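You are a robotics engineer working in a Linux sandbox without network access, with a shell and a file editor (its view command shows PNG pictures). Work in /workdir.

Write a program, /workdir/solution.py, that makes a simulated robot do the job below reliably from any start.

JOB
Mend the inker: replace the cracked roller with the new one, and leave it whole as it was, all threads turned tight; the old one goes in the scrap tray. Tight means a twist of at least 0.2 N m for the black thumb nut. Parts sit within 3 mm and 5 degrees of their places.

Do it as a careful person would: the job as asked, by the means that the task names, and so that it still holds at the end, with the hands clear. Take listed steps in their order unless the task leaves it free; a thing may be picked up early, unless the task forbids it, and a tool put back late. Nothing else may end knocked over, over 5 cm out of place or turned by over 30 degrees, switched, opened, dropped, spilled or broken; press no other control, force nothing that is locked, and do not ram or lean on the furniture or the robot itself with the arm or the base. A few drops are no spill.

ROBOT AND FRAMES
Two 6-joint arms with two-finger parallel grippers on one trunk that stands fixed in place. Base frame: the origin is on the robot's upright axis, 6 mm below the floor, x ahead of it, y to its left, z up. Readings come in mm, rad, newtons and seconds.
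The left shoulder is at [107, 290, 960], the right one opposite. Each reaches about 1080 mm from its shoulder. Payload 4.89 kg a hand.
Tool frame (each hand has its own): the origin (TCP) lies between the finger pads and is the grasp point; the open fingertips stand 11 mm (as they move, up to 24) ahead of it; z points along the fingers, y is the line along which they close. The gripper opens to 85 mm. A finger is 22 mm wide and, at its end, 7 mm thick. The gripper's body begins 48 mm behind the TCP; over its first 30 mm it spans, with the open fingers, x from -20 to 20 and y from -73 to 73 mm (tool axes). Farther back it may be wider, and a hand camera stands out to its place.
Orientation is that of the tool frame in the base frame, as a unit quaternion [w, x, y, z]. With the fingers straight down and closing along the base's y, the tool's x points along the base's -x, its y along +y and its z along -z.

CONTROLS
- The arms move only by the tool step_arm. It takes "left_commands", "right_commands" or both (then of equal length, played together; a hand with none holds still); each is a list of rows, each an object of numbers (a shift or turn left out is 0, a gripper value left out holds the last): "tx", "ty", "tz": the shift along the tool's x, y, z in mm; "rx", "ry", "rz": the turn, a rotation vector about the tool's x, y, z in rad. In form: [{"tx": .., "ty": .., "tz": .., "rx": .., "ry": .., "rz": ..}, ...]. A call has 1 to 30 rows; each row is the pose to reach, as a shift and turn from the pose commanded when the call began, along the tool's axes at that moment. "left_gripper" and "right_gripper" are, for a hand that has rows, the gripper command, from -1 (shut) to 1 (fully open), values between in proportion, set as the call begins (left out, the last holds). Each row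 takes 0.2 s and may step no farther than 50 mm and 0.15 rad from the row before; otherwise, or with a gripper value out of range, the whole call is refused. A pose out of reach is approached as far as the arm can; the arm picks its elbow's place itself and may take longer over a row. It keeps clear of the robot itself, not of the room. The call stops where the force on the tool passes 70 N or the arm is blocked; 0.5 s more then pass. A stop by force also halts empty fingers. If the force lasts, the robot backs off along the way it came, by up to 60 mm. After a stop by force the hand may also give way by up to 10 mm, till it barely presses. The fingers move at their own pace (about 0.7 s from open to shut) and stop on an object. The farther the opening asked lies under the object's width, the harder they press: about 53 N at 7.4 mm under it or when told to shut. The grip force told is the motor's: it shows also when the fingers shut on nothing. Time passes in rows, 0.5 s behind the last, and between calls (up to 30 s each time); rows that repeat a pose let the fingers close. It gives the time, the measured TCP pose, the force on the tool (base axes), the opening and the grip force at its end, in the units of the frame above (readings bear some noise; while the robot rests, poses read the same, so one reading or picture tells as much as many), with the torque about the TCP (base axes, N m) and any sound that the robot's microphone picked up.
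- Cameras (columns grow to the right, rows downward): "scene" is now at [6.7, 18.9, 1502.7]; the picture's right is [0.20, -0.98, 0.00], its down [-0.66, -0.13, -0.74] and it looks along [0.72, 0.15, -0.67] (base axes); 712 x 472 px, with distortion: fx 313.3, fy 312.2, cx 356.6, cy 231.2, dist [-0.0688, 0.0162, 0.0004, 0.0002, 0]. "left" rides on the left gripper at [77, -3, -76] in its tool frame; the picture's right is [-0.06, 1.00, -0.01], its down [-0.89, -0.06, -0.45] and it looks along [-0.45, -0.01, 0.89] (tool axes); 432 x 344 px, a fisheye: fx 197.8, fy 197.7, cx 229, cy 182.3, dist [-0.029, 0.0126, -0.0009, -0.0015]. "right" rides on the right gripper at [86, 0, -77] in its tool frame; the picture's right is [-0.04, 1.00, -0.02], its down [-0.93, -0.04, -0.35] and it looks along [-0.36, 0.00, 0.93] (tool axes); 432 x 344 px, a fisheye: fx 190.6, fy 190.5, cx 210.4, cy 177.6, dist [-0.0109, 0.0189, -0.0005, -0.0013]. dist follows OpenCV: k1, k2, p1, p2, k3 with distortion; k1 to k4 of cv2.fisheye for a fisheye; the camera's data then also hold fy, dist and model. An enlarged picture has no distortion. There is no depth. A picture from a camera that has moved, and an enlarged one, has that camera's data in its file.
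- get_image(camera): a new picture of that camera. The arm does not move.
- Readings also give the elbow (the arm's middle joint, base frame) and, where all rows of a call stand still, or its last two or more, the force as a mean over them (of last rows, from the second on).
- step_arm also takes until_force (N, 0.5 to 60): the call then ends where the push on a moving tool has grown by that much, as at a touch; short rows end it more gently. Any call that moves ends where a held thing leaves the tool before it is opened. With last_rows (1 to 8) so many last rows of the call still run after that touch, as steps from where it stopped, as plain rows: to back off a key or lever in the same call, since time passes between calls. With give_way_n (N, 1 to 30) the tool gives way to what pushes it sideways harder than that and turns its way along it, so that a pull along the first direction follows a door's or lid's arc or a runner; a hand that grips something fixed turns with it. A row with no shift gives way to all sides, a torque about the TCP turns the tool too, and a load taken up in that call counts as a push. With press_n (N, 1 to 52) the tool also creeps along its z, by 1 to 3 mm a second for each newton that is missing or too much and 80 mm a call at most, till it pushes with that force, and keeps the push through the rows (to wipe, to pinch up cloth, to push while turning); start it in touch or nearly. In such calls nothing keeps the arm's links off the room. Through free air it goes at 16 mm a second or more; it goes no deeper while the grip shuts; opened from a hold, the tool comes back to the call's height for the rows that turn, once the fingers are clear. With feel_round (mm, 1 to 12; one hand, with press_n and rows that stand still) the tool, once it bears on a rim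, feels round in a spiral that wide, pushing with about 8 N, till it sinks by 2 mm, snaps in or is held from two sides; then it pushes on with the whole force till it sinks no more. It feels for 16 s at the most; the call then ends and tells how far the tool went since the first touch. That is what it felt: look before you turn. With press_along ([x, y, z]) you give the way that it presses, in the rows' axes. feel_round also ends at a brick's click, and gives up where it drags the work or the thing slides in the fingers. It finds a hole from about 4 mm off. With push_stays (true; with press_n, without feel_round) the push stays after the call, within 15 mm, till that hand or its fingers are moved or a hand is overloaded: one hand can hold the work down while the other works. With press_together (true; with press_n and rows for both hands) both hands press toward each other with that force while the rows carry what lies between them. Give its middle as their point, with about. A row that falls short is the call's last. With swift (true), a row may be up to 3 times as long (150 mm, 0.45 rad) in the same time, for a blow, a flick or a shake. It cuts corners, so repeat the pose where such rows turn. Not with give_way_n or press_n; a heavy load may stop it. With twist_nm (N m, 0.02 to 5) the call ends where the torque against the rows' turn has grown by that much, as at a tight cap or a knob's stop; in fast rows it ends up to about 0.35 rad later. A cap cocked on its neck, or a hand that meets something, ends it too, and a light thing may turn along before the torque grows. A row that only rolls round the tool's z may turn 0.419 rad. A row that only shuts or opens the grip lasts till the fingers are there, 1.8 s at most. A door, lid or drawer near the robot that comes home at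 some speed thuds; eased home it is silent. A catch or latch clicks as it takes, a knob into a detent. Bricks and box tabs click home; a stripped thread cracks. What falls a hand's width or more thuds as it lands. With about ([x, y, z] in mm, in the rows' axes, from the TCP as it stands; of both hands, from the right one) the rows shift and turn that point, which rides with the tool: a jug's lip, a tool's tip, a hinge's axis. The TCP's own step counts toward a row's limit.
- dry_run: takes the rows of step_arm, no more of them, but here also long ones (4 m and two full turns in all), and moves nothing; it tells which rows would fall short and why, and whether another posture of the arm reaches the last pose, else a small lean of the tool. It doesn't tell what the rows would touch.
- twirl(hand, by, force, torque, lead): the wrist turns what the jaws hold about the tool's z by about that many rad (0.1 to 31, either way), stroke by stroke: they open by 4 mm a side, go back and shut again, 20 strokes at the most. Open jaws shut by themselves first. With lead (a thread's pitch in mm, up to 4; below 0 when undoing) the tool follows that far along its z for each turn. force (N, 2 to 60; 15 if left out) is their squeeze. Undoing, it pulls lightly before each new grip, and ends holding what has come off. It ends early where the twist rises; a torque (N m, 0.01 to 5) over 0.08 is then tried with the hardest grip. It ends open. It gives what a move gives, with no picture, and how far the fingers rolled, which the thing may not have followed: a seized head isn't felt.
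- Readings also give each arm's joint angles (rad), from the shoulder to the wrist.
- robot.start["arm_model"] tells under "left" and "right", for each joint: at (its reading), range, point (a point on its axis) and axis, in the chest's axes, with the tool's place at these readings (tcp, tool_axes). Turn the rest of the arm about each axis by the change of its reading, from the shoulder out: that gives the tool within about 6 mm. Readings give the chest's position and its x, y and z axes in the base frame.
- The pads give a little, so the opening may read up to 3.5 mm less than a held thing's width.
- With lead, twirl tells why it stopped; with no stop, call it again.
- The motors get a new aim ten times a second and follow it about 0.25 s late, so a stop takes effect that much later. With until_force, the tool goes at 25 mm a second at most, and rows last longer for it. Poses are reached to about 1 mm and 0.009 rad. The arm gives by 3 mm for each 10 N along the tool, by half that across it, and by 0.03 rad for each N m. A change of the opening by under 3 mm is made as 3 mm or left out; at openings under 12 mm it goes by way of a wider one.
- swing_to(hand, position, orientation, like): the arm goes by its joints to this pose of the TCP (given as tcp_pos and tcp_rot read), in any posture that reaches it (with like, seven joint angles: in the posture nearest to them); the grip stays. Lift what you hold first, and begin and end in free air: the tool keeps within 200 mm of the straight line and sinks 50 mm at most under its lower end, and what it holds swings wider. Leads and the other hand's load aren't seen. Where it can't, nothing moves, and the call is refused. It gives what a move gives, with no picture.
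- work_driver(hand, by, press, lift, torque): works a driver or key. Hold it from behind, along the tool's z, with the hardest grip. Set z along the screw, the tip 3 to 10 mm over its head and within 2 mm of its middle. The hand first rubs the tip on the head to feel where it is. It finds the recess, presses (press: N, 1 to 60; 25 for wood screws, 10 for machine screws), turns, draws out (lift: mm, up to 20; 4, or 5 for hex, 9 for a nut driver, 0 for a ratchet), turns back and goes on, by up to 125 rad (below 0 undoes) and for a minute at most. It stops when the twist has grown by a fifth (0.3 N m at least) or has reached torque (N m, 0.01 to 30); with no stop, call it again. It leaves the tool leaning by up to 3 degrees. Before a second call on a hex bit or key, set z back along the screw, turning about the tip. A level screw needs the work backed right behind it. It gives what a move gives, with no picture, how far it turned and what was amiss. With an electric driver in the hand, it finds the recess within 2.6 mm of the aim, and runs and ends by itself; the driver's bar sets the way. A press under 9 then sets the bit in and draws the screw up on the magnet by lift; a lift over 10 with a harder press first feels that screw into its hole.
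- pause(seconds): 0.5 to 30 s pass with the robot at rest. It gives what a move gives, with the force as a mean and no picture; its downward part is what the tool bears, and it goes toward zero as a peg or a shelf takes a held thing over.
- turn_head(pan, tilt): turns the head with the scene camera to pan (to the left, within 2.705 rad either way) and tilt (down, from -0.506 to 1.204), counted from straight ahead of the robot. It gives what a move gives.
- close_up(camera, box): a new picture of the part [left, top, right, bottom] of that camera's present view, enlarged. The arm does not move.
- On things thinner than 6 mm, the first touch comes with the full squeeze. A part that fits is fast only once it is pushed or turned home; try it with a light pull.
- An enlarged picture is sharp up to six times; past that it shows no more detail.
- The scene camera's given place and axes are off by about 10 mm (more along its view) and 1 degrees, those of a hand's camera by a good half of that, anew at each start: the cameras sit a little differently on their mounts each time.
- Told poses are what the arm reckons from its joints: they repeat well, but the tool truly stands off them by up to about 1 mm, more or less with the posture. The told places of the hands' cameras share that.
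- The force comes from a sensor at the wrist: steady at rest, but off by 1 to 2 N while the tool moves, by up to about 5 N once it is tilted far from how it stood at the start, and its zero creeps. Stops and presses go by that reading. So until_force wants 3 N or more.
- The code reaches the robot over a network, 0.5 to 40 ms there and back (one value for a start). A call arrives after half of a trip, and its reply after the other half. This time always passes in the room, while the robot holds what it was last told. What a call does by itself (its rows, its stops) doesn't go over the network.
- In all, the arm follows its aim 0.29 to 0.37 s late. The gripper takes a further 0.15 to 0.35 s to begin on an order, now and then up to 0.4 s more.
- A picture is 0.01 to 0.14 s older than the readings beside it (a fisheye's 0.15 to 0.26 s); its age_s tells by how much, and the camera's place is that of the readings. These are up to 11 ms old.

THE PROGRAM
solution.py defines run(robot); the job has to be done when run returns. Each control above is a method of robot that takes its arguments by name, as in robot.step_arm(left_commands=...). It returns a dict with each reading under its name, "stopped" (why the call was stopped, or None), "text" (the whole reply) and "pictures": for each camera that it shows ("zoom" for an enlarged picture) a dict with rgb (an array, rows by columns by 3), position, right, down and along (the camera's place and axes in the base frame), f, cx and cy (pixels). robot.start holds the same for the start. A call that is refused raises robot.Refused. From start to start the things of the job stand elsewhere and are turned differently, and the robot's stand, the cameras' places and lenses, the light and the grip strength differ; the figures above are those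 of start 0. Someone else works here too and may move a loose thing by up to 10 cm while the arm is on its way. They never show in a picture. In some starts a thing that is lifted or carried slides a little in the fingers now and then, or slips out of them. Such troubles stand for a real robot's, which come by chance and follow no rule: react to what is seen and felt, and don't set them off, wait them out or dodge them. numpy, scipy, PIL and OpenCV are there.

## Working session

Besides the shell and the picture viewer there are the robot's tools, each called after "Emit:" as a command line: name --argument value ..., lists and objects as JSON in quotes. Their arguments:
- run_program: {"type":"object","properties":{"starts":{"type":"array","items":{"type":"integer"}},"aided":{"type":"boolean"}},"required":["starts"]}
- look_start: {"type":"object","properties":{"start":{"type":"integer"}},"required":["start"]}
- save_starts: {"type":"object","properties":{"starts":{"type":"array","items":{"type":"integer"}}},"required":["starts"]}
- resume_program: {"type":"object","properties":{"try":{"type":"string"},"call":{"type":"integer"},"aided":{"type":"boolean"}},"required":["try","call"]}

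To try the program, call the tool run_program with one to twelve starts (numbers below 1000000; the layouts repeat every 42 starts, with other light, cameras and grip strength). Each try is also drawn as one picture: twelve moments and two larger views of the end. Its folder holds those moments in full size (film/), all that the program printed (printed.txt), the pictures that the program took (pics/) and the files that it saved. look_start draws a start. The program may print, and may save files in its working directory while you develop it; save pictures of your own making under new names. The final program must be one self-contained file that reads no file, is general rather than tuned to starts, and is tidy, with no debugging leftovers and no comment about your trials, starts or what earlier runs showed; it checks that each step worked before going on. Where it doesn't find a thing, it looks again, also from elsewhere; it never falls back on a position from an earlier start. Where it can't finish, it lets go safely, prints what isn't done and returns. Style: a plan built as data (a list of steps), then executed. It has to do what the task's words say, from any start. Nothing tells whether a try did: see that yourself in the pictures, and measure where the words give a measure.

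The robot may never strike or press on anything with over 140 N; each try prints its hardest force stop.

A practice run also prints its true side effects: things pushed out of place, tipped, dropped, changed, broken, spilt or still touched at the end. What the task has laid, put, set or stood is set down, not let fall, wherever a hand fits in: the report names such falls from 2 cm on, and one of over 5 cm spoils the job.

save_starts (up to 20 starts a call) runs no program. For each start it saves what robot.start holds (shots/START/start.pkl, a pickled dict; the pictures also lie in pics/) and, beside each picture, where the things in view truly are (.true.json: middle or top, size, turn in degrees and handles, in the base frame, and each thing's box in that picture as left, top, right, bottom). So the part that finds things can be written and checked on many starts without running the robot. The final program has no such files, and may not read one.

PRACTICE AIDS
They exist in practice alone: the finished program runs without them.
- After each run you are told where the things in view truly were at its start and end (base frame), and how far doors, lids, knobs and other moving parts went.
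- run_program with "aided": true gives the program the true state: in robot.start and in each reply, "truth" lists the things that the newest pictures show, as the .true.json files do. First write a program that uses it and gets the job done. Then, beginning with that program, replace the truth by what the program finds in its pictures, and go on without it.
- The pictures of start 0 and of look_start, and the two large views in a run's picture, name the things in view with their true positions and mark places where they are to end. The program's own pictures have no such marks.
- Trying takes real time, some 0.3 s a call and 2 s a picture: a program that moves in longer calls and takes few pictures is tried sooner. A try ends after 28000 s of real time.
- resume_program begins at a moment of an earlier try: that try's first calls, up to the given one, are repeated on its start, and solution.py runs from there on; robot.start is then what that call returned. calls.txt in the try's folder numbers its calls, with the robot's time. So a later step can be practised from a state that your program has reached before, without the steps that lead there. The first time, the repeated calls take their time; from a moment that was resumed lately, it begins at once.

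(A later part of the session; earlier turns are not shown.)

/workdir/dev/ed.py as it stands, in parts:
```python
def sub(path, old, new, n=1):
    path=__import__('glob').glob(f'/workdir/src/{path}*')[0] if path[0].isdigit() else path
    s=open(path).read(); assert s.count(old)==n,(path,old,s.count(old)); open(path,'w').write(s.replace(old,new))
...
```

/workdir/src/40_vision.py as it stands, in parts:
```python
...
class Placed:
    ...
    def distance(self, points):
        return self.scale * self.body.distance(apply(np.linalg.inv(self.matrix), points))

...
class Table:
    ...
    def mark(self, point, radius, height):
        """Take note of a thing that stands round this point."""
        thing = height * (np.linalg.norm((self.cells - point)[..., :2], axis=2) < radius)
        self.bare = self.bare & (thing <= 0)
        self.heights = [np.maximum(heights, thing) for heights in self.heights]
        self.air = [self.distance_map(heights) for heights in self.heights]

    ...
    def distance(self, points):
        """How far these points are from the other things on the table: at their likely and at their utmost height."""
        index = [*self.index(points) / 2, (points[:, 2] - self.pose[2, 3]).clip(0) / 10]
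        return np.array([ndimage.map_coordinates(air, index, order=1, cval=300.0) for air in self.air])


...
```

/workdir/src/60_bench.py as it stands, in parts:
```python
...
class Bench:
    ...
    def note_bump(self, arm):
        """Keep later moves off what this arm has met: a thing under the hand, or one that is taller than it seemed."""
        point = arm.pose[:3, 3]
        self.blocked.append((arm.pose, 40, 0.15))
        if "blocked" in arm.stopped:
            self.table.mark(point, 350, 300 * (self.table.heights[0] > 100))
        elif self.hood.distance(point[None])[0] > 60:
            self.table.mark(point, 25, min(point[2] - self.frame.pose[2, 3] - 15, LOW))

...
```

```bash
cd /workdir && sed -n 258,330p src/60_bench.py
```

```text
                raise Trouble(f"the {part.name} left the hand")
            fingers = self.fingers(arm)
            tilts = [arm.pose @ placed(turn(y=a) @ hold, hold[:3, 3]) for a in np.arange(-tilt, tilt + 0.01, 0.05)]
            offsets = grid((reach, 0, 10 * step), step) @ arm.pose[:3, :3].T
            poses = [arm.pose @ hold, *search(view, part, tilts, offsets, step, fingers, keep=2 * step)]
            score = best_fit(view, part, poses, part.gripped, fingers, judge=certainty)
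            debug("  in hand", part.name, round(score, 2), motion(inverse(arm.pose @ hold) @ part.pose) * [1, 1, 1, 57, 57, 57], part.pose[:3, 3], debug_truth(part.name, part.pose[:3, 3]))  #DBG
            debug_view(view, [part], fingers, f"held {score:.2f}")  #DBG
            if score > part.sure - 0.05:
                break
        if score < 0.3:
            raise Trouble(f"the {part.name} is not to be seen in the hand")
        if spot.holder in (self.frame, self.rack):
            holder = Placed(spot.holder.body, spot.holder.pose, spot.holder.scale)
            fit([(view, [holder], [*fingers, *self.parts.values()])], {holder: (1.5, 1.5, 0.5, 0, 0, 0.004, 0)})
            goal = holder.pose @ inverse(spot.holder.pose) @ goal
            debug("  holder", round(support(view, holder, [*fingers, *self.parts.values()]), 2), motion(inverse(spot.holder.pose) @ holder.pose) * [1, 1, 1, 57, 57, 57])  #DBG
            debug_view(view, [part, holder], [*fingers, *self.parts.values()], f"held {score:.2f}")  #DBG
        return inverse(arm.pose) @ part.pose, goal

    # Finding a part that was moved or dropped

    def find(self, part):
        """Follow one lead after the other, till a hand's camera is sure of the part."""
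        last, results = levelled(part.pose), []
        for point in self.leads(part):
            if all(np.linalg.norm(point - tried) > 30 for _, _, tried in results):
                results.append((0.0, last, point))
                with suppress(Trouble):
                    results[-1] = (*self.examine(copy(part), placed(last, point)), point)
                if results[-1][0] > part.sure:
                    break
        score, pose, _ = max(results, key=lambda r: r[0])
        if score < 0.7 * part.sure:
            raise Trouble(f"the {part.name} is not to be found")
        part.settle(pose)
        part.spot, part.stray = Spot(part.pose, None, 0.0), True
        for seat in self.seats_for(part):
            x, y, z = (pose - seat.pose)[:3, 3]
            if np.hypot(x, y) < 5 and -5 < z < seat.depth and not part.lie:
                part.spot = seat._replace(depth=seat.depth - z)
        debug("  found", part.name, round(score, 2), pose[:3, 3], np.degrees(rotvec(pose)), part.lie, part.spot.depth, debug_truth(part.name, pose[:3, 3]))  #DBG

    def leads(self, part):
        """Points on which the part may rest: its seats, and what has changed since the first survey."""
        last, table = part.pose[:3, 3], self.frame.pose[2, 3]
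        top = self.frame.at(z=BRIDGE_TOP if isinstance(part, Nut) else FRAME_TOP)[2, 3]
        seats = [at_height(seat.pose, top if seat.holder is self.frame else table + 20)[:3, 3] for seat in self.seats_for(part)]
        seats.sort(key=lambda seat: np.hypot(*(seat - last)[:2]))
        yield from (seat for seat in seats if np.hypot(*(seat - last)[:2]) < 20)
        size = 2 * np.prod(np.ptp(part.hull_points(), axis=0)[:2])
        excused = self.first_places + [other for other in self.parts.values() if other is not part]
        for camera, tool, before in self.lookouts:
            if camera in HANDS:
                self.go(self.arms[camera], tool, 85, limit=np.inf)
            else:
                self.park(*self.arms.values())
            patches = self.table.changes(before, self.look(camera), excused)
            patches.sort(key=lambda patch: abs(np.log(patch[1] / size)) + np.hypot(*(patch[0] - last)[:2]) / 150)
            debug("  patches", camera, [(p[:2].round(), a) for p, a in patches[:6]], debug_truth(part.name, last))  #DBG
            yield from (middle + 4 * UP for middle, area in patches[:3] if area > 0.04 * size)
        yield from [np.r_[last[:2], table + 4], *seats]

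    def viewpoints(self, part, point):
        """Ways to look at this point, the best first: the cost, the hand, its pose and the line of sight."""
        options, things = [], self.things(part) + [Placed(self.hood.body, self.hood.pose, 1.08 * self.hood.scale)]
        for arm, bearing, lean, distance in product(self.arms.values(), (0, -0.7, 0.7, -1.4, 1.4), (0, 0.3, 0.6), (130, 200, 280)):
            tool = placed(self.frame.pose, point) @ turn(z=bearing) @ turn(y=-lean) @ DOWN @ shift(-50, 0, -distance)
            line = (tool @ self.lenses[arm.name])[:3, 3] - point
            ray = point + np.linspace(0.2, 0.9, 15)[:, None] * line
            hidden = np.minimum(self.frame.distance(ray), self.table.distance(ray)[0]).min() < 8
            options.append((self.crowding(arm, tool, 85, things) + distance / 100 + lean + 4 * hidden, arm, tool, unit(line)))
        return sorted((option for option in options if option[0] < 12), key=lambda option: option[0])
```

```bash
cd /workdir && cat src/30_arm.py src/50_parts.py
```

```text
# ---------------------------------------------------------------- the arms

UPPER_ARM, FOREARM, WRIST_ACROSS, WRIST_LINK, TOOL_LENGTH, ARM_OFFSET = 425.0, 392.0, 127.0, 100.0, 242.0, 134.0
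ROLL_LIMIT = 2.93
ROW_KEYS = ("tx", "ty", "tz", "rx", "ry", "rz")


class Arm:
    """One arm: its geometry, its readings and its moves. on_bump is told when it meets something unforeseen."""

    def __init__(self, robot, name, on_bump):
        self.robot, self.name, self.side, self.on_bump = robot, name, SIDE[name], on_bump
        start = robot.start
        self.base = np.add(start["chest position"], start["arm_model"][name]["point"][0])
        self.note(start)
        self.aim = self.pose

    def note(self, reply):
        w, x, y, z = reply[self.name + "_tcp_rot"]
        self.pose = shift(*reply[self.name + "_tcp_pos"]) @ turn(*Rotation.from_quat([x, y, z, w]).as_rotvec())
        self.force = np.array(reply[self.name + "_ft_force"], float)
        self.moment = np.array(reply[self.name + "_moment"], float)
        self.opening = float(reply[self.name + "_gripper_width"])
        self.squeeze = float(reply[self.name + "_gripper_force"])
        self.stopped = reply["stopped"]
        self.reply = reply  #DBG

    def posture(self, tool):
        """Spare reach, wrist roll and the links (end, end, radius) with the tool at this pose."""
        along = tool[:3, 2]
        wrist = tool[:3, 3] - TOOL_LENGTH * along
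        x, y, _ = wrist - self.base
        pan = np.arctan2(y, x) + self.side * np.arcsin(min(1.0, ARM_OFFSET / np.hypot(x, y)))
        out, across = np.array([np.cos(pan), np.sin(pan), 0]), np.array([-np.sin(pan), np.cos(pan), 0])
        link = unit(np.cross(along, across))
        knuckle = wrist - WRIST_LINK * link
        cuff = knuckle + WRIST_ACROSS * self.side * across
        far, high = (cuff - self.base) @ out, cuff[2] - self.base[2]
        span = np.hypot(far, high)
        bend = np.arccos(np.clip((UPPER_ARM ** 2 + span ** 2 - FOREARM ** 2) / (2 * UPPER_ARM * span), -1, 1))
        lift = np.arctan2(high, far) + bend
        elbow = self.base + UPPER_ARM * (np.cos(lift) * out + np.sin(lift) * UP)
        roll = np.arctan2(link @ tool[:3, 1], -link @ tool[:3, 0])
        links = [(elbow, cuff, 45), (cuff + 25 * self.side * across, knuckle, 45),
                 (knuckle - 25 * link, wrist, 44), (wrist, tool[:3, 3] - 125 * along, 40)]
        return UPPER_ARM + FOREARM - span, roll, np.array([[*a, *b, radius] for a, b, radius in links])

    def within_reach(self, tool):
        """This pose, drawn toward the shoulder till the arm reaches it."""
        while self.posture(tool)[0] < 12 and np.linalg.norm((self.base - tool[:3, 3])[:2]) > 400:
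            tool = shift(*5 * unit((self.base - tool[:3, 3]) * [1, 1, 0])) @ tool
        return tool

    def send(self, steps, opening=None, **options):
        """One call; each step is a shift and a turn from the pose last aimed at."""
        rows = [dict(zip(ROW_KEYS, map(float, np.round(step, 5)))) for step in steps]
        if opening is not None:
            options[self.name + "_gripper"] = float(np.clip(opening / 42.5 - 1, -1, 1))
        try:
            self.note(self.robot.step_arm(**{self.name + "_commands": rows}, **options))
        except self.robot.Refused as refusal:
            raise Trouble(f"a move of the {self.name} arm was refused: {refusal}") from refusal
        touched = self.stopped and "as was asked" in self.stopped
        if touched:
            line = np.linspace([np.zeros(6), *steps[:-1]], steps, 50).reshape(-1, 6)
            steps = [line[np.linalg.norm(apply(self.aim, line[:, :3]) - self.pose[:3, 3], axis=1).argmin()]]
        self.aim = self.aim @ nudge(steps[-1])
        debug_call(self, rows, options)  #DBG
        if self.stopped and not touched or not close(self.aim, self.pose, 15, 0.08):
            self.aim, reason = self.pose, self.stopped or "fell short of its aim"
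            if "force" in reason or "blocked" in reason:
                self.on_bump(self)
            raise Trouble(f"the {self.name} arm {reason}")

    def way(self, start, goal, pace=40.0):
        """Poses along a straight line, easing in and out, with the wrist rolling inside its range."""
        rolls = [self.posture(pose)[1] for pose in (start, goal)]
        first, last = start @ turn(z=-rolls[0]), goal @ turn(z=-rolls[1])
        count = int(np.ceil(1.25 * max(gap(start, goal)[0] / pace, gap(start, goal)[1] / 0.145, 0.1)))
        while True:
            shares = np.arange(count + 1) / count
            shares -= 0.25 * np.sin(2 * np.pi * shares) / (2 * np.pi)
            poses = [between(first, last, s) @ turn(z=rolls[0] + s * (rolls[1] - rolls[0])) for s in shares]
            if max(gap(a, b)[1] for a, b in zip(poses, poses[1:])) < 0.148:
                return poses[1:]
            count += 1

    def travel(self, *goals, opening=None, pace=40.0, **guard):
        """Move through free air by way of these poses."""
        for stops in (goals, goals[-1:]):
            poses = [pose for leg in zip((self.aim, *stops), stops) for pose in self.way(*leg, pace)] + [goals[-1]]
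            for first in range(0, len(poses), 30):
                back = inverse(self.aim)
                self.send([motion(back @ pose) for pose in poses[first:first + 30]], opening, **guard)
                if self.stopped:
                    self.on_bump(self)
                    raise Trouble(f"the {self.name} hand touched something on its way")
            if close(self.aim, self.pose, 3.5, 0.03):
                return
            self.aim = self.pose
        raise Trouble(f"the {self.name} arm fell short of its aim")

    def feel(self, force, *legs):
        """Go by these legs (pose, mm a row) till something pushes back; tells whether it did."""
        steps, last = [], self.aim
        for goal, pace in legs:
            count = int(max(gap(last, goal)[0] / pace, gap(last, goal)[1] / 0.1)) + 1
            steps += [motion(inverse(self.aim) @ between(last, goal, (i + 1) / count)) for i in range(count)]
            last = goal
        self.send(steps[::-1][::len(steps) // 31 + 1][::-1], until_force=force)
        return bool(self.stopped)

    def screw(self, hold, angle, rise=0.0, pace=0.41, opening=None):
        """Turn about the axis of a nut that lies at hold in the hand; anticlockwise from above is positive."""
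        axis, centre = hold[:3, 2], hold[:3, 3]
        if abs(axis[2]) > 0.9998:
            axis = -UP
        else:
            pace = min(pace, 0.145)
        count = int(abs(angle) / pace) + 1
        rows = [0] * (3 if opening else 0) + [1] * count
        for first in range(0, len(rows), 30):
            shares = np.cumsum(rows[first:first + 30]) / count
            self.send([np.r_[centre - apply(turn(*s * angle * axis), centre) + s * rise * axis, s * angle * axis] for s in shares], opening)

    def twist(self, hold):
        """The torque about the upright through what lies at hold in the hand."""
        return (self.moment - np.cross(self.pose[:3, :3] @ hold[:3, 3], self.force) / 1000)[2]

    def rise(self, height, rows=1, opening=None):
        self.send([np.r_[height * self.aim[2, :3], 0, 0, 0]] * rows, opening)

    def grip(self, opening):
        self.rise(0.0, opening=opening)

    def rest(self):
        self.note(self.robot.pause(seconds=0.5))


# ---------------------------------------------------------------- the loose parts

# A place for a part: its pose there, the thing that holds it, how far it has to rise to come free,
# and what speaks against that place.
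Spot = namedtuple("Spot", "pose holder depth cost", defaults=[0.0])


class Part(Placed):
    """A loose part.

    half is half its width in the fingers, foot how far it reaches below its origin, and lie how far
    it is overturned about its y. A stray part lies where no hand has put it; a cramped one can only be
    reached by a makeshift grasp, which will do to set it aside. Each kind of part also tells:
    spins: the turns that leave its shape alike;
    lies, yaws: the ways in which it can rest (degrees);
    leans, makeshifts: the hand's slants about the closing line (degrees), each with an offset from the middle;
    loose, gripped, astray: the spreads of a fit at rest, in the hand and anywhere else;
    sure: the certainty from which a fit leaves no doubt;
    exits: the shifts (x, y outward) from over its seat to where it changes its height, each with a cost;
    handy: where it is best set aside (x, y outward).
    """

    spins, sides = [np.eye(4)], both(np.pi / 2)
    lies, yaws = (0,), np.arange(-90, 90, 4)
    leans = [(0, 0), (-7, 0), (7, 0), (-14, 0), (14, 0), (-22, 0), (22, 0), (30, 0)]
    makeshifts = list(product((0, *both(15), *both(30), *both(45)), (0, *both(25), *both(45))))
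    exits, handy = [(-110, 0, 0.0), (-110, 70, 0.3), (-110, -70, 0.3), (-60, 190, 1.0), (-60, -190, 1.0)], (-110, 0)

    def __init__(self, name, body, half, foot, pose, scale):
        super().__init__(body, pose, scale)
        self.name, self.half, self.foot = name, half * scale, foot * scale
        self.spot, self.lie = Spot(pose, None, 0.0), 0.0
        self.tight = self.stray = self.cramped = False

    @property
    def gape(self):
        return 2 * self.half + (9 if self.cramped else 16)

    def adjust(self, change):
        self.pose = self.pose @ turn(y=-self.lie) @ nudge(change) @ turn(y=self.lie)

    def settle(self, pose):
        """Take note that the part rests at this pose."""
        self.pose = pose

    def grasp(self, side, lean, off, depth):
        """The tool's pose in the part's frame, with the fingertips this far below the part's origin."""
        ahead = (depth - 11 * abs(np.sin(lean))) / np.cos(lean)
        return turn(z=side) @ DOWN @ shift(x=off) @ turn(y=lean) @ shift(z=ahead - fingertip(2 * self.half))

    def grasps(self, leans=None, depths=None):
        """Pairs of what speaks against a grasp and that grasp."""
        leans = leans or (self.makeshifts if self.cramped else self.leans)
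        depths = depths or (self.depths if self.cramped else self.depths[:-1])
        return [(8 * np.radians(lean) ** 2 + abs(off) / 40 + 0.08 * (depths[0] - depth),
                 turn(y=-self.lie) @ self.grasp(side, np.radians(lean), off, depth))
                for side in self.sides for lean, off in leans for depth in depths]

    def approach(self, tool):
        """The tool's poses on its way to this grasp: over the part, right before it and round it."""
        near = tool @ shift(*20 * unit(tool[2, :3] * [1, 0, 1]))
        return raised(near, 18 + self.half), near, tool

    def fills(self, arm):
        """Whether the fingers are shut on something as wide as this part."""
        return arm.squeeze > 5 and -4 < arm.opening - 2 * self.half < 2.5

    def extent(self, pose, margin=0.0):
        """The corners of a box round the part at this pose."""
        corners = self.scale * self.body.corners
        return apply(pose, block(*zip(corners.min(axis=0) - margin, corners.max(axis=0) + margin)))

    def rests(self, ground, lie, yaws):
        """The part's poses when it rests that way on the origin of ground."""
        lie = turn(y=np.radians(lie))
        lie = raised(lie, -self.scale * apply(lie, self.body.corners)[:, 2].min())
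        return [ground @ turn(z=np.radians(yaw)) @ lie for yaw in yaws]

    def set_downs(self, ground):
        """The poses in which a hand may leave the part there."""
        return self.rests(ground, 0, [0])

    def hull_points(self):
        low, high = self.scale * self.body.corners.min(axis=0), self.scale * self.body.corners.max(axis=0)
        return block((low[0], high[0]), np.linspace(low[1], high[1], 9), (low[2], high[2]))


class Roller(Part):
    spins = [turn(y=a) for a in np.radians(np.arange(-48, 49, 4))]
    leans = Part.leans + [(15, 20), (20, 28), (25, 36)]
    depths, free_at = (15, 11, 5), FRAME_TOP + BEARING
    loose = (3, 3, 1.5, 0.01, 0, 0.03, 0)
    gripped = (0.5, 3, 3, 0.05, 0, 0.005, 0)
    astray = (6, 6, 6, 0.1, 0, 0.1, 0)

    def __init__(self, name, radius, pose, scale):
        super().__init__(name, roller_body(radius), radius, radius, pose, scale)
        self.sure = 0.45 if name == "cracked roller" else 0.6  # worn grey rubber shows faint edges


class Bridge(Part):
    """An overturned bridge is righted by passing it from hand to hand, each taking it off its middle."""

    lies = (0, 64, -64, 90, -90, 180)
    handy = (-175, 0)  # there it also stops a dropped roller
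    depths, free_at, sure = (10, 6, 1), STUD_TOP + BRIDGE_HALF, 0.68
    loose = (3, 3, 1, 0.005, 0.01, 0.03, 0)
    gripped = (0.5, 3, 3, 0.05, 0.01, 0.005, 0)
    astray = (6, 6, 6, 0.1, 0.1, 0.1, 0)

    def __init__(self, name, pose, scale):
        super().__init__(name, bridge_body(), BRIDGE_WIDTH / 2, BRIDGE_FOOT, pose, scale)

    def settle(self, pose):
        quarters = round(np.arctan2(-pose[2, 0], pose[2, 2]) / (np.pi / 2))
        self.pose, self.lie = pose, quarters * np.pi / 2
        self.half = self.scale * (BRIDGE_HALF if quarters % 2 else BRIDGE_WIDTH / 2)

    def grasps(self, leans=None, depths=None):
        if not self.lie:
            return super().grasps(leans, depths)
        slants, depth = ((0, 15, -15), 8) if abs(self.lie) < 2 else ((30, -30), self.scale * BRIDGE_HALF - 1.3)
        return super().grasps(list(product(slants, both(28))), (depth, depth - 1.5))


class Nut(Part):
    """An overturned nut is righted by a quarter turn at a time, in a slanting hand."""

    spins = [turn(z=a) for a in np.radians(np.arange(-180, 180, 10))]
    lies, yaws = (0, 37, 90, 180), np.arange(-180, 180, 20)
    sides, leans = (0.0,), [(0, 0), (-8, 0), (-14, 0)]
    makeshifts = [(lean, lean / 7 + off) for lean in (0, *both(12), *both(22), *both(32), *both(45), -58) for off in (0, *both(5))]
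    exits, handy = [(0, 60, 0.0), (0, 95, 0.0), (-30, 60, 0.7), (-110, 0, 1.2)], (-60, 170)
    free_at = STUD_TOP + NUT_HALF
    loose = (3, 3, 0.7, 0, 0, 0.1, 0)
    gripped = (3, 0.5, 2, 0.01, 0.04, 0, 0)
    astray = (5, 5, 5, 0.1, 0.1, 0.1, 0)

    def __init__(self, name, pose, scale):
        super().__init__(name, nut_body(), 13.6, NUT_HALF, pose, scale)
        self.depths = (self.foot - 2.5, 1.0)
        self.thread = 0.0  # the angle for which it is known to run on its stud

    def settle(self, pose):
        x, y, z = pose[2, :3]
        self.lie = 0.0 if z > 0.94 else np.arccos(max(z, -1.0))
        self.spins, self.sides = (Nut.spins, Nut.sides) if abs(z) > 0.94 else (Part.spins, (0.0, np.pi))
        self.pose = pose if abs(z) > 0.94 else pose @ turn(z=np.arctan2(-y, -x))

    @property
    def sure(self):
        return 0.46 if self.lie else 0.55  # black on black, the hub shows faint edges

    @property
    def next_lie(self):
        return self.lie if self.cramped else np.pi / 2 if self.lie > 1.8 else 0.0

    def approach(self, tool):
        near = tool @ shift(z=-20)
        return raised(near, 18 + self.half), near, tool

    def grasps(self, leans=None, depths=None):
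        if self.cramped or not self.lie:
            return super().grasps(leans, depths)
        ends = self.rests(np.eye(4), np.degrees(self.lie), [0])[0], self.set_downs(np.eye(4))[0]
        tips, grasps = hand_points(2 * self.half)[0], []
        for slant, side, off in product((0, *both(0.17)), (0, np.pi), (0, *both(4), *both(8))):
            grasp = shift(z=2.4) @ turn(y=slant - (self.lie + self.next_lie) / 2) @ turn(z=side) @ DOWN @ shift(x=off)
            ahead = min((apply(end @ grasp, tips)[:, 2].min() - 1.7) / -(end @ grasp)[2, 2] for end in ends)
            cover = ahead + fingertip(2 * self.half)
            if cover > 0.5:
                grasps.append((abs(off) / 8 + abs(8 - cover) / 4, grasp @ shift(z=ahead)))
        return grasps

    def set_downs(self, ground):
        return self.rests(raised(ground, 2 * bool(self.lie)), np.degrees(self.next_lie), range(90, 271, 45) if self.lie else [0])
```

```bash
cd /workdir && cat dev/plan2.py; cat dev/build.sh; cat dev/ed.py; ls; nproc
```

```text
exec(open('/workdir/dev/lib.py').read())
def debug(*a): pass
from multiprocessing import Pool
_s=open('/workdir/dev/t11.py').read(); import re; exec(_s[_s.index('def load'):_s.index('def one')])
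best=pickle.load(open('/tmp/rackviews.pkl','rb'))
for r in glob.glob('runs/02[3-9]*')+glob.glob('runs/03*'): best[int(r.split('start')[1])]=(r,18)
def one(s):
    r,n=best[s]; v=load_view(r+'/v%03d.pkl'%n); b=load_state(r+'/s00.pkl'); v.mount.pose=b.mounts['scene'].pose
    x=load(r); b.table.carve(x[1],b.things(),b.rack,b.tray) if x else 0; h0=b.table.heights[0].clip(0).sum(); b.check_rack(v); out=[f'{s}'+('*' if b.table.heights[0].clip(0).sum()!=h0 else '')]
    for a in b.arms.values(): a.aim=a.pose=b.home(a)
    for name,place in PLAN:
        part=b.parts[name]; cost,arm,grasp,spin=choose_way(b,part,place)
        if arm is None: out.append('NONE'); break
        for a in b.arms.values():
            if a is not arm: a.aim=a.pose=b.home(a)
        tool=part.pose@spin@grasp
        c1,_=b.route(arm,arm.within_reach(part.approach(tool)[0]),part.gape)
        arm.aim=arm.within_reach(raised(tool,part.spot.depth+18 if part.spot.holder else 32)); hold=inverse(grasp)
        c,spot,spin=choose_spin(b,arm,part,grasp,b.spots(part,place),roll=arm.posture(arm.aim)[1])
        tool=spot.pose@spin@grasp
        t0=__import__('time').time(); c2,st=b.route(arm,arm.within_reach(raised(tool,spot.depth+20)),2*part.half,part,hold)
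        V=os.environ.get('V')
        if V: out.append('\n'+name+' %.1fs '%(__import__('time').time()-t0)+str([(inverse(b.frame.pose)@p)[:3,3].round().astype(int).tolist() for p in [arm.aim]+st]).replace(' ',''))
        P=np.array([(inverse(b.frame.pose)@p)[:3,3] for p in [arm.aim]+st]); risk=np.linalg.norm(np.diff(P[:,:2],axis=0),axis=1)@np.maximum(P[1:,2],P[:-1,2])**2/3e6
        if risk>5: out.append(f'R{risk:.0f}:')
        part.spot=spot; part.settle(spot.pose); arm.aim=arm.within_reach(part.approach(tool)[0])
        out.append(f'{arm.name[0]}{cost:.0f}'+(f'/{max(c1,c2):.0f}' if max(c1,c2)>4 else '')+(str((inverse(b.frame.pose)@spot.pose)[:2,3].round()) if s==34 and place=='aside' else ''))
    return ' '.join(out)
if __name__=='__main__':
    S=[int(a) for a in sys.argv[1:]] or sorted(best)
    with Pool(6) as p:
        for l in p.imap(one,S): print(l)
#!/bin/bash
# dev/build.sh [final | extra files...]
cd /workdir
if [ "$1" = final ]; then cat src/*.py | grep -v '#DBG$' > solution.py; else cat src/*.py dev/dbg.py "$@" > solution.py; fi
python3 -m pyflakes solution.py 2>/dev/null; python3 -c "import ast;ast.parse(open('solution.py').read())"; wc -l solution.py
def sub(path, old, new, n=1):
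    path=__import__('glob').glob(f'/workdir/src/{path}*')[0] if path[0].isdigit() else path
    s=open(path).read(); assert s.count(old)==n,(path,old,s.count(old)); open(path,'w').write(s.replace(old,new))
def cut(path, start, end, new):
    path=__import__('glob').glob(f'/workdir/src/{path}*')[0] if path[0].isdigit() else path
    s=open(path).read(); assert s.count(start)==1,(start,s.count(start)); a=s.index(start); b=s.index(end,a+1) if end else len(s); open(path,'w').write(s[:a]+new+s[b:])
dev
pics
runs
shots
solution.py
src
src_bak13
src_bak19
src_bak23
start0
tab.py
2
```

```bash
cd /workdir && cat > /tmp/e.py <<'E'
import sys; sys.path.insert(0,'dev')
from ed import *
sub('60','''        if "blocked" in arm.stopped:
            self.table.mark(point, 350, 300 * (self.table.heights[0] > 100))
        elif self.hood.distance(point[None])[0] > 60:''','''        if self.table and "blocked" in arm.stopped:
            self.table.mark(point, 350, 300 * (self.table.heights[0] > 100))
        elif self.table and self.hood.distance(point[None])[0] > 60:''')
sub('50','''exits, handy = [(-110, 0, 0.0), (-110, 70, 0.3), (-110, -70, 0.3), (-60, 190, 1.0), (-60, -190, 1.0)], (-110, 0)''',
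'''exits = [(-110, 0, 0.0), (-135, 0, 0.2), (-120, 70, 0.3), (-120, -70, 0.3), (-60, 190, 1.0), (-60, -190, 1.0)]
    handy = (-110, 0)''')
E
python3 /tmp/e.py; dev/build.sh; ls /tmp/rackviews.pkl; time V=1 OMP_NUM_THREADS=1 python3 dev/plan2.py 76 78
```

```text
2065 solution.py
/tmp/rackviews.pkl
76 
left nut 1.3s [[0,97,246],[0,97,255],[-110,97,255],[-110,97,70],[-120,45,46]] l2 
right nut 1.5s [[0,-97,246],[0,-97,255],[-110,-97,255],[-110,-97,70],[-120,-120,46]] r1 
bridge 0.5s [[0,0,239],[0,0,275],[-110,0,275],[-110,0,70],[-195,0,50]] r0 
cream roller 0.5s [[0,0,213],[0,0,255],[-110,0,255],[-110,0,75],[-173,-300,78]] r0 
copper roller 0.9s [[0,1,214],[0,1,255],[-120,-69,255],[-120,-69,95],[-91,-299,95],[-91,-299,78]] r1 
cracked roller 3.8s [[-7,0,213],[-7,0,275],[-67,190,275],[-67,190,255],[54,307,255],[54,307,95]] R9: l2 
new roller 2.2s [[-9,-300,78],[-9,-300,255],[-67,-190,255],[-67,-190,275],[-7,0,275],[-7,0,215]] R8: r2 
copper roller 1.2s [[-91,-299,76],[-91,-299,95],[-120,-69,95],[-120,-69,255],[0,1,255],[0,1,216]] r1 
cream roller 0.9s [[-173,-300,76],[-173,-300,95],[-110,0,95],[-110,0,255],[0,0,255],[0,0,215]] r0 
bridge 0.8s [[-195,0,62],[-110,0,70],[-110,0,275],[0,0,275],[0,0,241]] r0 
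left nut 1.3s [[-120,45,58],[-110,97,70],[-110,97,255],[0,97,255],[0,97,248]] l1 
right nut 0.8s [[-120,-120,58],[-110,-97,70],[-110,-97,255],[0,-97,255],[0,-97,248]] r1
78 
left nut 1.0s [[-1,90,228],[-1,90,235],[-1,185,235],[-1,185,95],[-182,287,95],[-182,287,48]] l10 
right nut 1.3s [[0,-88,227],[0,-88,235],[0,-183,235],[0,-183,180],[-120,-135,180],[-120,-135,46]] r1 
bridge 6.1s [[0,-4,221],[0,-4,255],[-63,182,255],[-60,186,235],[-129,249,235],[-111,273,51]] R7: r24/16 
cream roller 1.6s [[0,0,196],[0,0,235],[-60,-190,235],[-60,-190,150],[-163,-300,150],[-163,-300,73]] r1 
copper roller 2.1s [[1,1,197],[-3,-2,235],[-59,-189,235],[-59,-189,120],[62,-300,120],[62,-300,74]] r2 
cracked roller 3.4s [[-3,18,196],[-3,18,255],[17,308,255],[37,308,92]] R7: l21 
new roller 2.0s [[-10,-318,73],[-10,-318,95],[-59,-208,95],[-59,-208,255],[-16,-29,255],[1,-18,199]] r9 
copper roller 1.6s [[61,-300,72],[61,-300,95],[-59,-189,95],[-59,-189,235],[-3,-2,235],[1,1,199]] r2 
cream roller 1.5s [[-163,-300,71],[-163,-300,150],[-60,-190,150],[-60,-190,235],[0,0,235],[0,0,198]] r1 
bridge 6.3s [[-111,273,63],[-129,249,235],[-60,186,235],[-63,182,255],[0,-4,255],[0,-4,223]] R7: r23/10 
left nut 0.8s [[-183,285,60],[-183,285,95],[-1,185,95],[-1,185,235],[-1,90,235],[-1,90,230]] l9 
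right nut 0.6s [[-120,-135,58],[-120,-135,180],[0,-183,180],[0,-183,235],[0,-88,235],[0,-88,229]] r1
real	0m43.691s
user	1m7.364s
sys	0m1.413s
```

```bash
cd /workdir && ls runs | tail -14; ls runs/023*start78 | grep -v '^[vo][0-9]' | head -40; sed -n '/^class Table/,$p' src/40_vision.py
```

```text
022_start7
022_start9
023_start51
023_start54
023_start73
023_start74
023_start75
023_start76
023_start78
023_start79
023_start81
023_start82
023_start83
023_start84
calls.txt
film
film.png
log.txt
m349.pkl
m351.pkl
m353.pkl
m355.pkl
m357.pkl
m359.pkl
m361.pkl
m363.pkl
map.png
pics
printed.txt
s00.pkl
s01.pkl
s02.pkl
s03.pkl
s04.pkl
solution.py
class Table:
    """A map of the table round the inker: where it is bare, and how high other things stand."""

    CELL = 5.0

    def __init__(self, pose):
        self.pose = pose
        xs, ys = np.arange(-420, 421, self.CELL), np.arange(-700, 701, self.CELL)
        self.cells = apply(pose, block(xs, ys, (0,))).reshape(len(xs), len(ys), 3)
        self.corner = np.array([xs[0], ys[0]])

    def seen_as(self, view, mask, height=0.0):
        """A picture's mask, laid on the map at this height."""
        return sample(mask.astype(np.float32), view.project(self.cells + height * UP), cv2.BORDER_CONSTANT) > 0.5

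    def bare_pixels(self, view, known):
        """The pixels that show bare table: large, smooth regions in the table's colour."""
        tone = cv2.GaussianBlur(view.tone, (0, 0), 0.8)
        slope = np.sqrt(sum(cv2.Sobel(tone, -1, *order, scale=1 / 8) ** 2 for order in ((1, 0), (0, 1))).sum(axis=2))
        labels, _ = ndimage.label(ndimage.binary_opening((slope < 0.028) & ~covered(view, known), iterations=1))
        probes = view.project(apply(self.pose, grid((170, 420, 0), 20) - [50, 0, 0]))
        column, row = probes[view.inside(probes)].astype(int).T
        lit = view.rgb[row, column].max(axis=1) > 45
        votes = np.bincount(labels[row, column][lit], minlength=2)
        votes[0] = 0
        if votes.max() < 30:
            return np.zeros(labels.shape, bool)
        main = labels[row, column] == votes.argmax()
        off = tone - np.median(tone[row[main], column[main]], axis=0)
        level = off.mean(axis=2)
        alike = (np.abs(level) < 0.4) & (np.linalg.norm(off - level[..., None], axis=2) < 0.07)
        bare = np.isin(labels, np.flatnonzero(votes > 0.3 * votes.max())) & alike
        return ndimage.binary_dilation(bare, iterations=2, mask=alike)

    def carve(self, views, known, rack, tray):
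        """What lies between a camera and bare table is free air, if the first view or two others say so."""
        masks = [self.bare_pixels(view, known) for view in views]

        def votes(height, masks=masks):
            free = [self.seen_as(view, mask, height) for view, mask in zip(views, masks)]
            return np.sum([free[0], *free], axis=0)

        rows = self.seen_as(views[0], masks[0])[:len(self.cells) // 2, 70:-70].mean(axis=1)
        front = self.corner[0] + self.CELL * max(np.flatnonzero(rows[:-25] < 0.25), default=0)
        depth = apply(inverse(self.pose), self.cells)[..., 0]
        self.top = (depth > front) & (self.seen_as(views[0], masks[0]).mean(axis=0) > 0.02)
        self.bare = ~ndimage.binary_opening(votes(0.0) < 2, np.ones((6, 6))) & self.top
        blocked = votes(6.0, [mask | own_pixels(view, rack) for view, mask in zip(views, masks)]) < 2
        above = self.cells.reshape(-1, 3) + 30 * UP
        apart = np.min([thing.distance(above) for thing in (*known, tray.filled)], axis=0).reshape(depth.shape)
        labels, count = ndimage.label(ndimage.binary_opening(blocked & (depth > front + 5) & (apart > 20), np.ones((6, 6))))
        self.heights, self.air = [], []
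        for needed in (1, 2):
            standing, tops = labels > 0, np.r_[0.0, np.full(count, 115.0)]
            shrunk = [ndimage.binary_erosion(mask, iterations=needed) for mask in masks]
            for height in np.arange(15.0, 286.0, 15.0):
                tops[labels[standing]] = max(height + 15, 115.0)
                standing = ndimage.binary_dilation(standing) & (labels > 0) & (votes(height, shrunk) < needed)
                standing = ndimage.binary_opening(standing, np.ones((2, 2)))
            heights = ndimage.grey_dilation(tops[labels], size=(3, 3))
            # Right behind the job's things no camera sees the table.
            self.heights.append(np.where(depth > 0, np.minimum(heights, 3 * (apart - 30)), heights))
            self.air.append(self.distance_map(self.heights[-1]))

    def mark(self, point, radius, height):
        """Take note of a thing that stands round this point."""
        thing = height * (np.linalg.norm((self.cells - point)[..., :2], axis=2) < radius)
        self.bare = self.bare & (thing <= 0)
        self.heights = [np.maximum(heights, thing) for heights in self.heights]
        self.air = [self.distance_map(heights) for heights in self.heights]

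    @staticmethod
    def distance_map(heights):
        solid = heights[::2, ::2, None] > np.arange(0.0, 460.0, 10.0)
        if not solid.any():
            return np.full(solid.shape, 300.0)
        return 10.0 * np.where(solid, 0.5 - ndimage.distance_transform_edt(solid), ndimage.distance_transform_edt(~solid) - 0.5)

    def changes(self, before, view, excused):
        """Middles and areas of the patches that differ between two pictures taken from one place."""
        pixels = [v.project(self.cells + 12 * UP) for v in (before, view)]
        old, new = sample(before.tone, pixels[0]), sample(view.tone, pixels[1])
        shown = self.top & before.inside(pixels[0]) & view.inside(pixels[1]) & ~self.seen_as(view, covered(view, excused, 4), 12)
        new -= np.median((new - old)[shown], axis=0)
        change = np.maximum(new - cv2.dilate(old, None), cv2.erode(old, None) - new).max(axis=2)
        changed = ndimage.binary_opening(shown & (change > 0.12), np.ones((2, 2)))
        labels, count = ndimage.label(ndimage.binary_dilation(changed, iterations=2))
        patches = [self.cells[changed & (labels == label + 1)] for label in range(count)]
        debug_mask(view, change * shown, changed)  #DBG
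        return [((patch.min(axis=0) + patch.max(axis=0)) / 2, len(patch) * self.CELL ** 2) for patch in patches]

    def room(self, points):
        """How far the bare table reaches round each point."""
        return self.CELL * ndimage.map_coordinates(ndimage.distance_transform_edt(self.bare), self.index(points), order=1)

    def index(self, points):
        return ((apply(inverse(self.pose), points)[:, :2] - self.corner) / self.CELL).T

    def distance(self, points):
        """How far these points are from the other things on the table: at their likely and at their utmost height."""
        index = [*self.index(points) / 2, (points[:, 2] - self.pose[2, 3]).clip(0) / 10]
        return np.array([ndimage.map_coordinates(air, index, order=1, cval=300.0) for air in self.air])


def own_pixels(view, thing):
    """The pixels in which a thing shows its own main colour."""
    mask = covered(view, [thing], 1)
    if not mask.any():
        return mask
    off = view.tone - np.median(view.tone[mask], axis=0)
    level = off.mean(axis=2)
    return mask & (np.abs(level) < 0.42) & (np.linalg.norm(off - level[..., None], axis=2) < 0.15)


def red_pixels(view, least):
    red, green, blue = np.moveaxis(view.tone, 2, 0)
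    return (red - green > least) & (red - blue > least - 0.2)


def red_rectangle(table, views, known):
    """Pose, width and length of the largest red thing on the table."""
    seen = np.zeros(table.cells.shape[:2], bool)
    for view in views:
        mask = red_pixels(view, 0.5) & ~covered(view, known, 2)
        on_rim = table.seen_as(view, mask, TRAY_RIM / 2)
        regions, count = ndimage.label(ndimage.binary_dilation(ndimage.binary_opening(on_rim), iterations=3))
        if not count:
            continue
        sizes = np.bincount(regions[on_rim], minlength=count + 1)[1:]
        middles = np.array(ndimage.center_of_mass(on_rim, regions, range(1, count + 1))) * table.CELL
        pieces = 1 + np.flatnonzero((sizes > 0.12 * sizes.max()) & (np.linalg.norm(middles - middles[sizes.argmax()], axis=1) < 210))
        near = np.zeros(mask.shape, np.uint8)
        spots = view.project(table.cells[np.isin(regions, pieces)] + TRAY_RIM / 2 * UP)
        cv2.fillConvexPoly(near, cv2.convexHull(spots.round().astype(np.int32)), 1)
        layers = []
        for height in (TRAY_RIM, TRAY_FLOOR):
            cells = cv2.findNonZero(table.seen_as(view, mask & (near > 0), height).astype(np.uint8))
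            layers.append(np.zeros(seen.shape, np.uint8))
            if cells is not None:
                cv2.fillConvexPoly(layers[-1], cv2.convexHull(cells), 1)
        seen |= np.all(layers, axis=0)
    if seen.sum() < 100:
        return None, 0.0, 0.0
    corners = cv2.boxPoints(cv2.minAreaRect(table.cells[seen][:, :2].astype(np.float32)))
    short, long = sorted((corners[1] - corners[0], corners[2] - corners[1]), key=np.linalg.norm)
    yaw = np.arctan(-long[0] / (long[1] or 1e-9))
    return shift(*corners.mean(axis=0), table.pose[2, 3]) @ turn(z=yaw), np.linalg.norm(short), np.linalg.norm(long)
```

View /workdir/runs/023_start78/film.png

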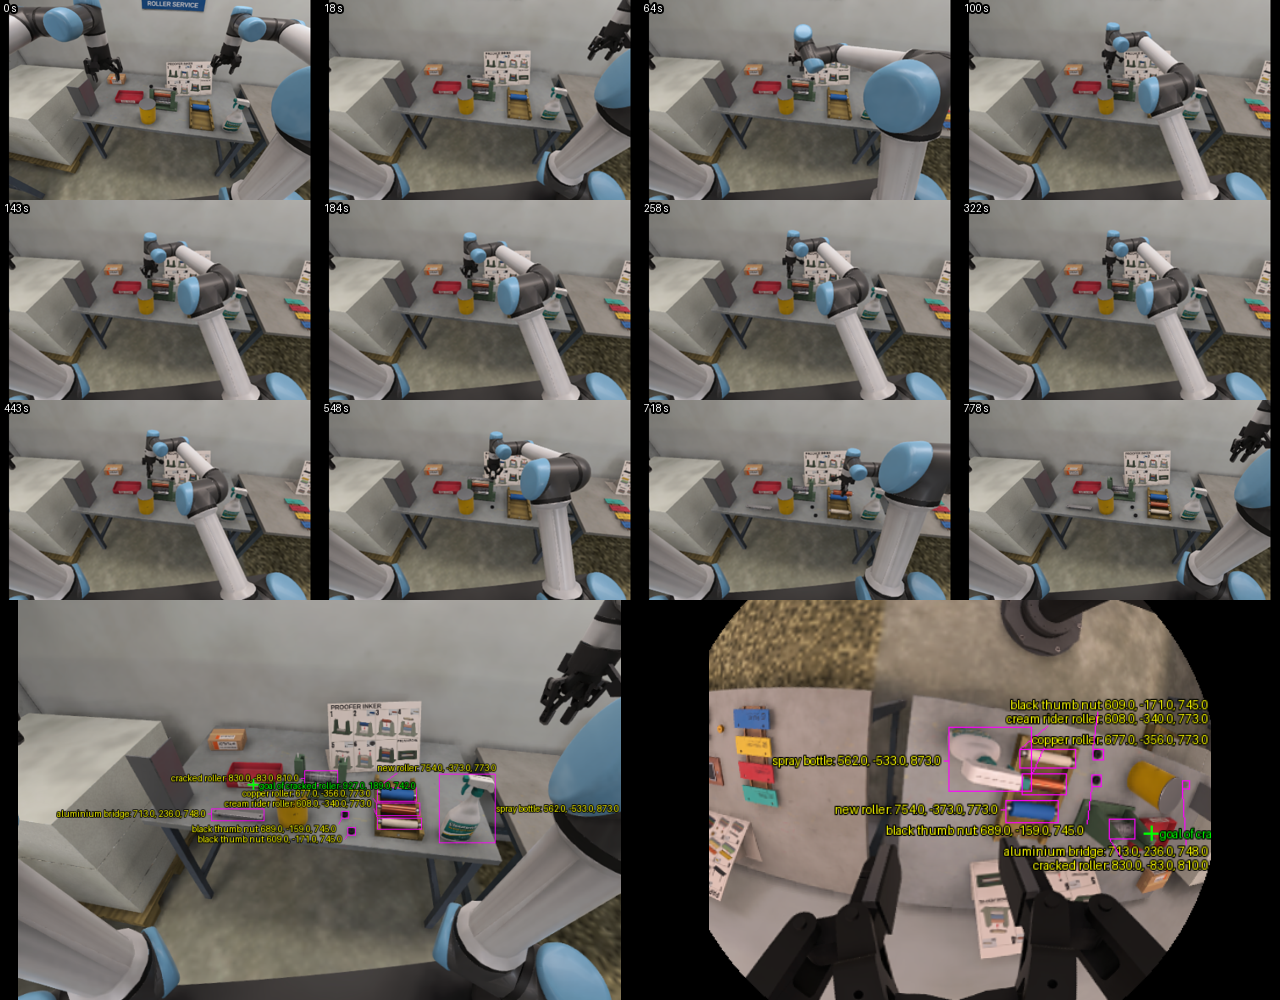

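```bash
cd /workdir && (OMP_NUM_THREADS=1 python3 dev/plan2.py > /tmp/plan_all.txt 2>&1 &) ; grep -n -i "choice\|MISHAP\|STEP\|==" runs/023_start78/log.txt | head -30 | cut -c1-200
```

```text
45:STEP 0 left nut aside calls 54 wall 65 cpu 10
46:  choice 7.69 ('right', array([-2.8 ,  0.  , 19.93,  0.  , -0.14,  0.  ]), array([ 0.,  0., 75.]))
280:STEP 1 right nut aside calls 248 wall 355 cpu 13
281:  choice 1.65 ('right', array([-0.  ,  0.  , 18.63,  0.  , -0.  ,  0.  ]), array([ 0.,  0., 20.]))
352:STEP 2 bridge aside calls 306 wall 458 cpu 15
353:  choice 5.34 ('left', array([ 0.  ,  6.62, 16.38, -0.3 ,  0.3 ,  1.55]), array([0., 0., 0.]))
375:STEP 3 cream roller aside calls 323 wall 484 cpu 17
376:  choice 0.63 ('right', array([-0.  ,  0.  ,  8.75, -0.  , -0.  , -1.57]), array([0., 0., 0.]))
399:STEP 4 copper roller aside calls 340 wall 509 cpu 19
400:  choice 0.93 ('right', array([-0.  ,  0.  ,  8.12, -0.  , -0.  , -1.57]), array([0., 8., 0.]))
412:MISHAP 349 the right arm stopped in row 4 (right hand): the arm was blocked (forearm on something outside); the commanded pose is now the measured one
415:MISHAP 351 the right arm stopped in row 5 (right hand): the arm was blocked (forearm on something outside); the commanded pose is now the measured one
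418:MISHAP 353 the right arm stopped in row 5 (right hand): the arm was blocked (forearm on something outside); the commanded pose is now the measured one
421:MISHAP 355 the right arm stopped in row 5 (right hand): the arm was blocked (forearm on something outside); the commanded pose is now the measured one
424:MISHAP 357 the right arm stopped in row 5 (right hand): the arm was blocked (forearm on something outside); the commanded pose is now the measured one
427:MISHAP 359 the right arm stopped in row 5 (right hand): the arm was blocked (forearm on something outside); the commanded pose is now the measured one
430:MISHAP 361 the right arm stopped in row 5 (right hand): the arm was blocked (forearm on something outside); the commanded pose is now the measured one
433:MISHAP 363 the right arm stopped in row 5 (right hand): the arm was blocked (forearm on something outside); the commanded pose is now the measured one
```

```bash
sleep 570; cat /tmp/plan_all.txt
```

```text
1 l1 r1 r0 r0 r1 l2 r4 r1 r0 r0 l1 r1
2 l1 r1 r0 r0 r1 R9: l2 R8: r2 r1 r0 r0 l1 r1
3 l2 r1 r0 r1 r1 R6: l2 r3 r1 r1 r0 l1 r1
4 l2 r1 l1 l0 r1 R8: l3 R7: r2 r1 l0 l1 l1 r1
5 l1 r1 r0 r0 r1 R7: l2 r2 r0 r0 r0 l1 r1
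6 l1 r1 r0 r0 r1 l2 r2 r0 r0 r0 l1 r1
7 l1 r1 l0 r0 r1 l2 r3 r1 r0 l0 l1 r1
8 l1 r1 r0 r0 r1 R8: l2 R8: r2 r1 r0 r0 l1 r1
9 l2 r1 r1 l0 r1 R8: l20 r2 r0 l0 r0 l1 r1
10 l1 r1 r0 r0 r1 l2 r3 r1 r0 r0 l1 r1
11 r2 r1 r0 r0 r1 R7: l2 r2 r1 r0 r0 r2 r1
13 l2 r2 l0 l0 l1 R7: l2 r2 l1 l0 l0 l1 r1
14 l1 r1 l0 l0 l1 R8: l4 r2 l1 l0 l0 l1 r1
15 l1 r1 l0 l0 r1 l2 r2 r0 l0 l0 l1 r1
16 l1 r1 l0 l0 l1 l2 r5 l1 l0 l0 l1 r1
17 l2 r1 r0 r0 r1 R7: l2 r2 r1 r0 r0 l1 r1
18 l1 R8: r11 r2 R13: r1 R12: r1 l3 R9: r13 R12: r1 R13: r1 r1 l1 R8: r10/6
19 r2 r1 r0 r0 r1 R8: l2 R7: r3 r1 r0 r0 r2 r1
20 l2 r1 l1 l0 r1 R7: l2 r2 r0 l0 l0 l1 r1
21 l1 r1 r1 r0 r1 R7: l2 R7: r2 r1 r0 r0 l1 r1
22 l1 l2 l0 l0 l1 l2 l2 l0 l0 l0 l1 l2
23 l1 r2 l0 l0 l1 R8: l2 R8: r2 l1 l0 l0 l1 r2
24 l1 r1 r0 r0 r1 R8: l2 R7: r2 r1 r0 r0 l1 r1
25 l1 r1 r0 r0 r1 R8: l2 R7: r2 r0 r0 r0 l1 r1
26 r2 r1 r0 r0 r1 R8: l2 R7: r2 r1 r0 r0 r2 r1
27 l1 r1 r1 r0 r1 R7: l2 r2 r0 r0 r0 l1 r1
28 l2 r1 l0 r1 r1 R6: l2 r4 r1 r1 l0 l1 r1
29 l1 r1 r0 l0 r1 R8: l2 R8: r2 r0 l0 r0 l1 r1
30 l1 R6: r6 l1 R14: r1 R13: r2 R8: l2 R12: r5 R13: r1 R14: r1 l1 l1 R7: r5
34* l1[-90. 195.] r1[-120. -120.] r0[-180.   15.] R7: r1[  73. -301.] r5[-165.  255.] R9: l2 R8: r2 r0 R7: r1 r0 l1 r1
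35 R6: l3 r1 r1 r0 r1 R8: l18 R8: r2 r1 r0 r1 R6: l2 r1
36 l7 r3 R5: l5 r1 r1 R7: l37/10 R5: r8 r1 r1 l4 l7 r2
38 l2 l6 l0 l1 r1 R7: l2 r2 r1 l1 l0 l1 l6
51 l1 r1 l0 l0 l1 l2 l3 l1 l0 l0 l1 r1
54 l1 r1 l0 l0 r1 R7: l2 r2 r0 l0 l0 l1 r1
73 l1 l3 l1 l0 l1 R8: l3 R7: r3 l1 l0 l0 l1 l3
74 l1 r1 l0 l0 l1 R7: l2 R7: r2 l1 l0 l0 l1 r1
75 l3 r1 r1 l0 r1 R6: l6 r2 r1 l0 r1 l1 r1
76 l2 r1 r0 r0 r1 R9: l2 R8: r2 r1 r0 r0 l1 r1
78 l10 r1 R7: r24/16 r1 r2 R7: l21 r9 r2 r1 R7: r23/10 l9 r1
79 r5 r1 r2 r0 r1 R7: l29/6 r4 r1 r0 r1 r3 r1
81 l1 r1 l0 r0 r1 l2 r2 r0 r0 l0 l1 r1
82 l1 r1 r0 r0 r0 l2 r2 r0 r0 r0 l1 r1
83 l1 r1 r0 r0 r0 l2 r2 r0 r0 r0 l1 r1
84 l1 l2 l0 l0 l1 l2 l2 l0 l0 l0 l1 l2
```

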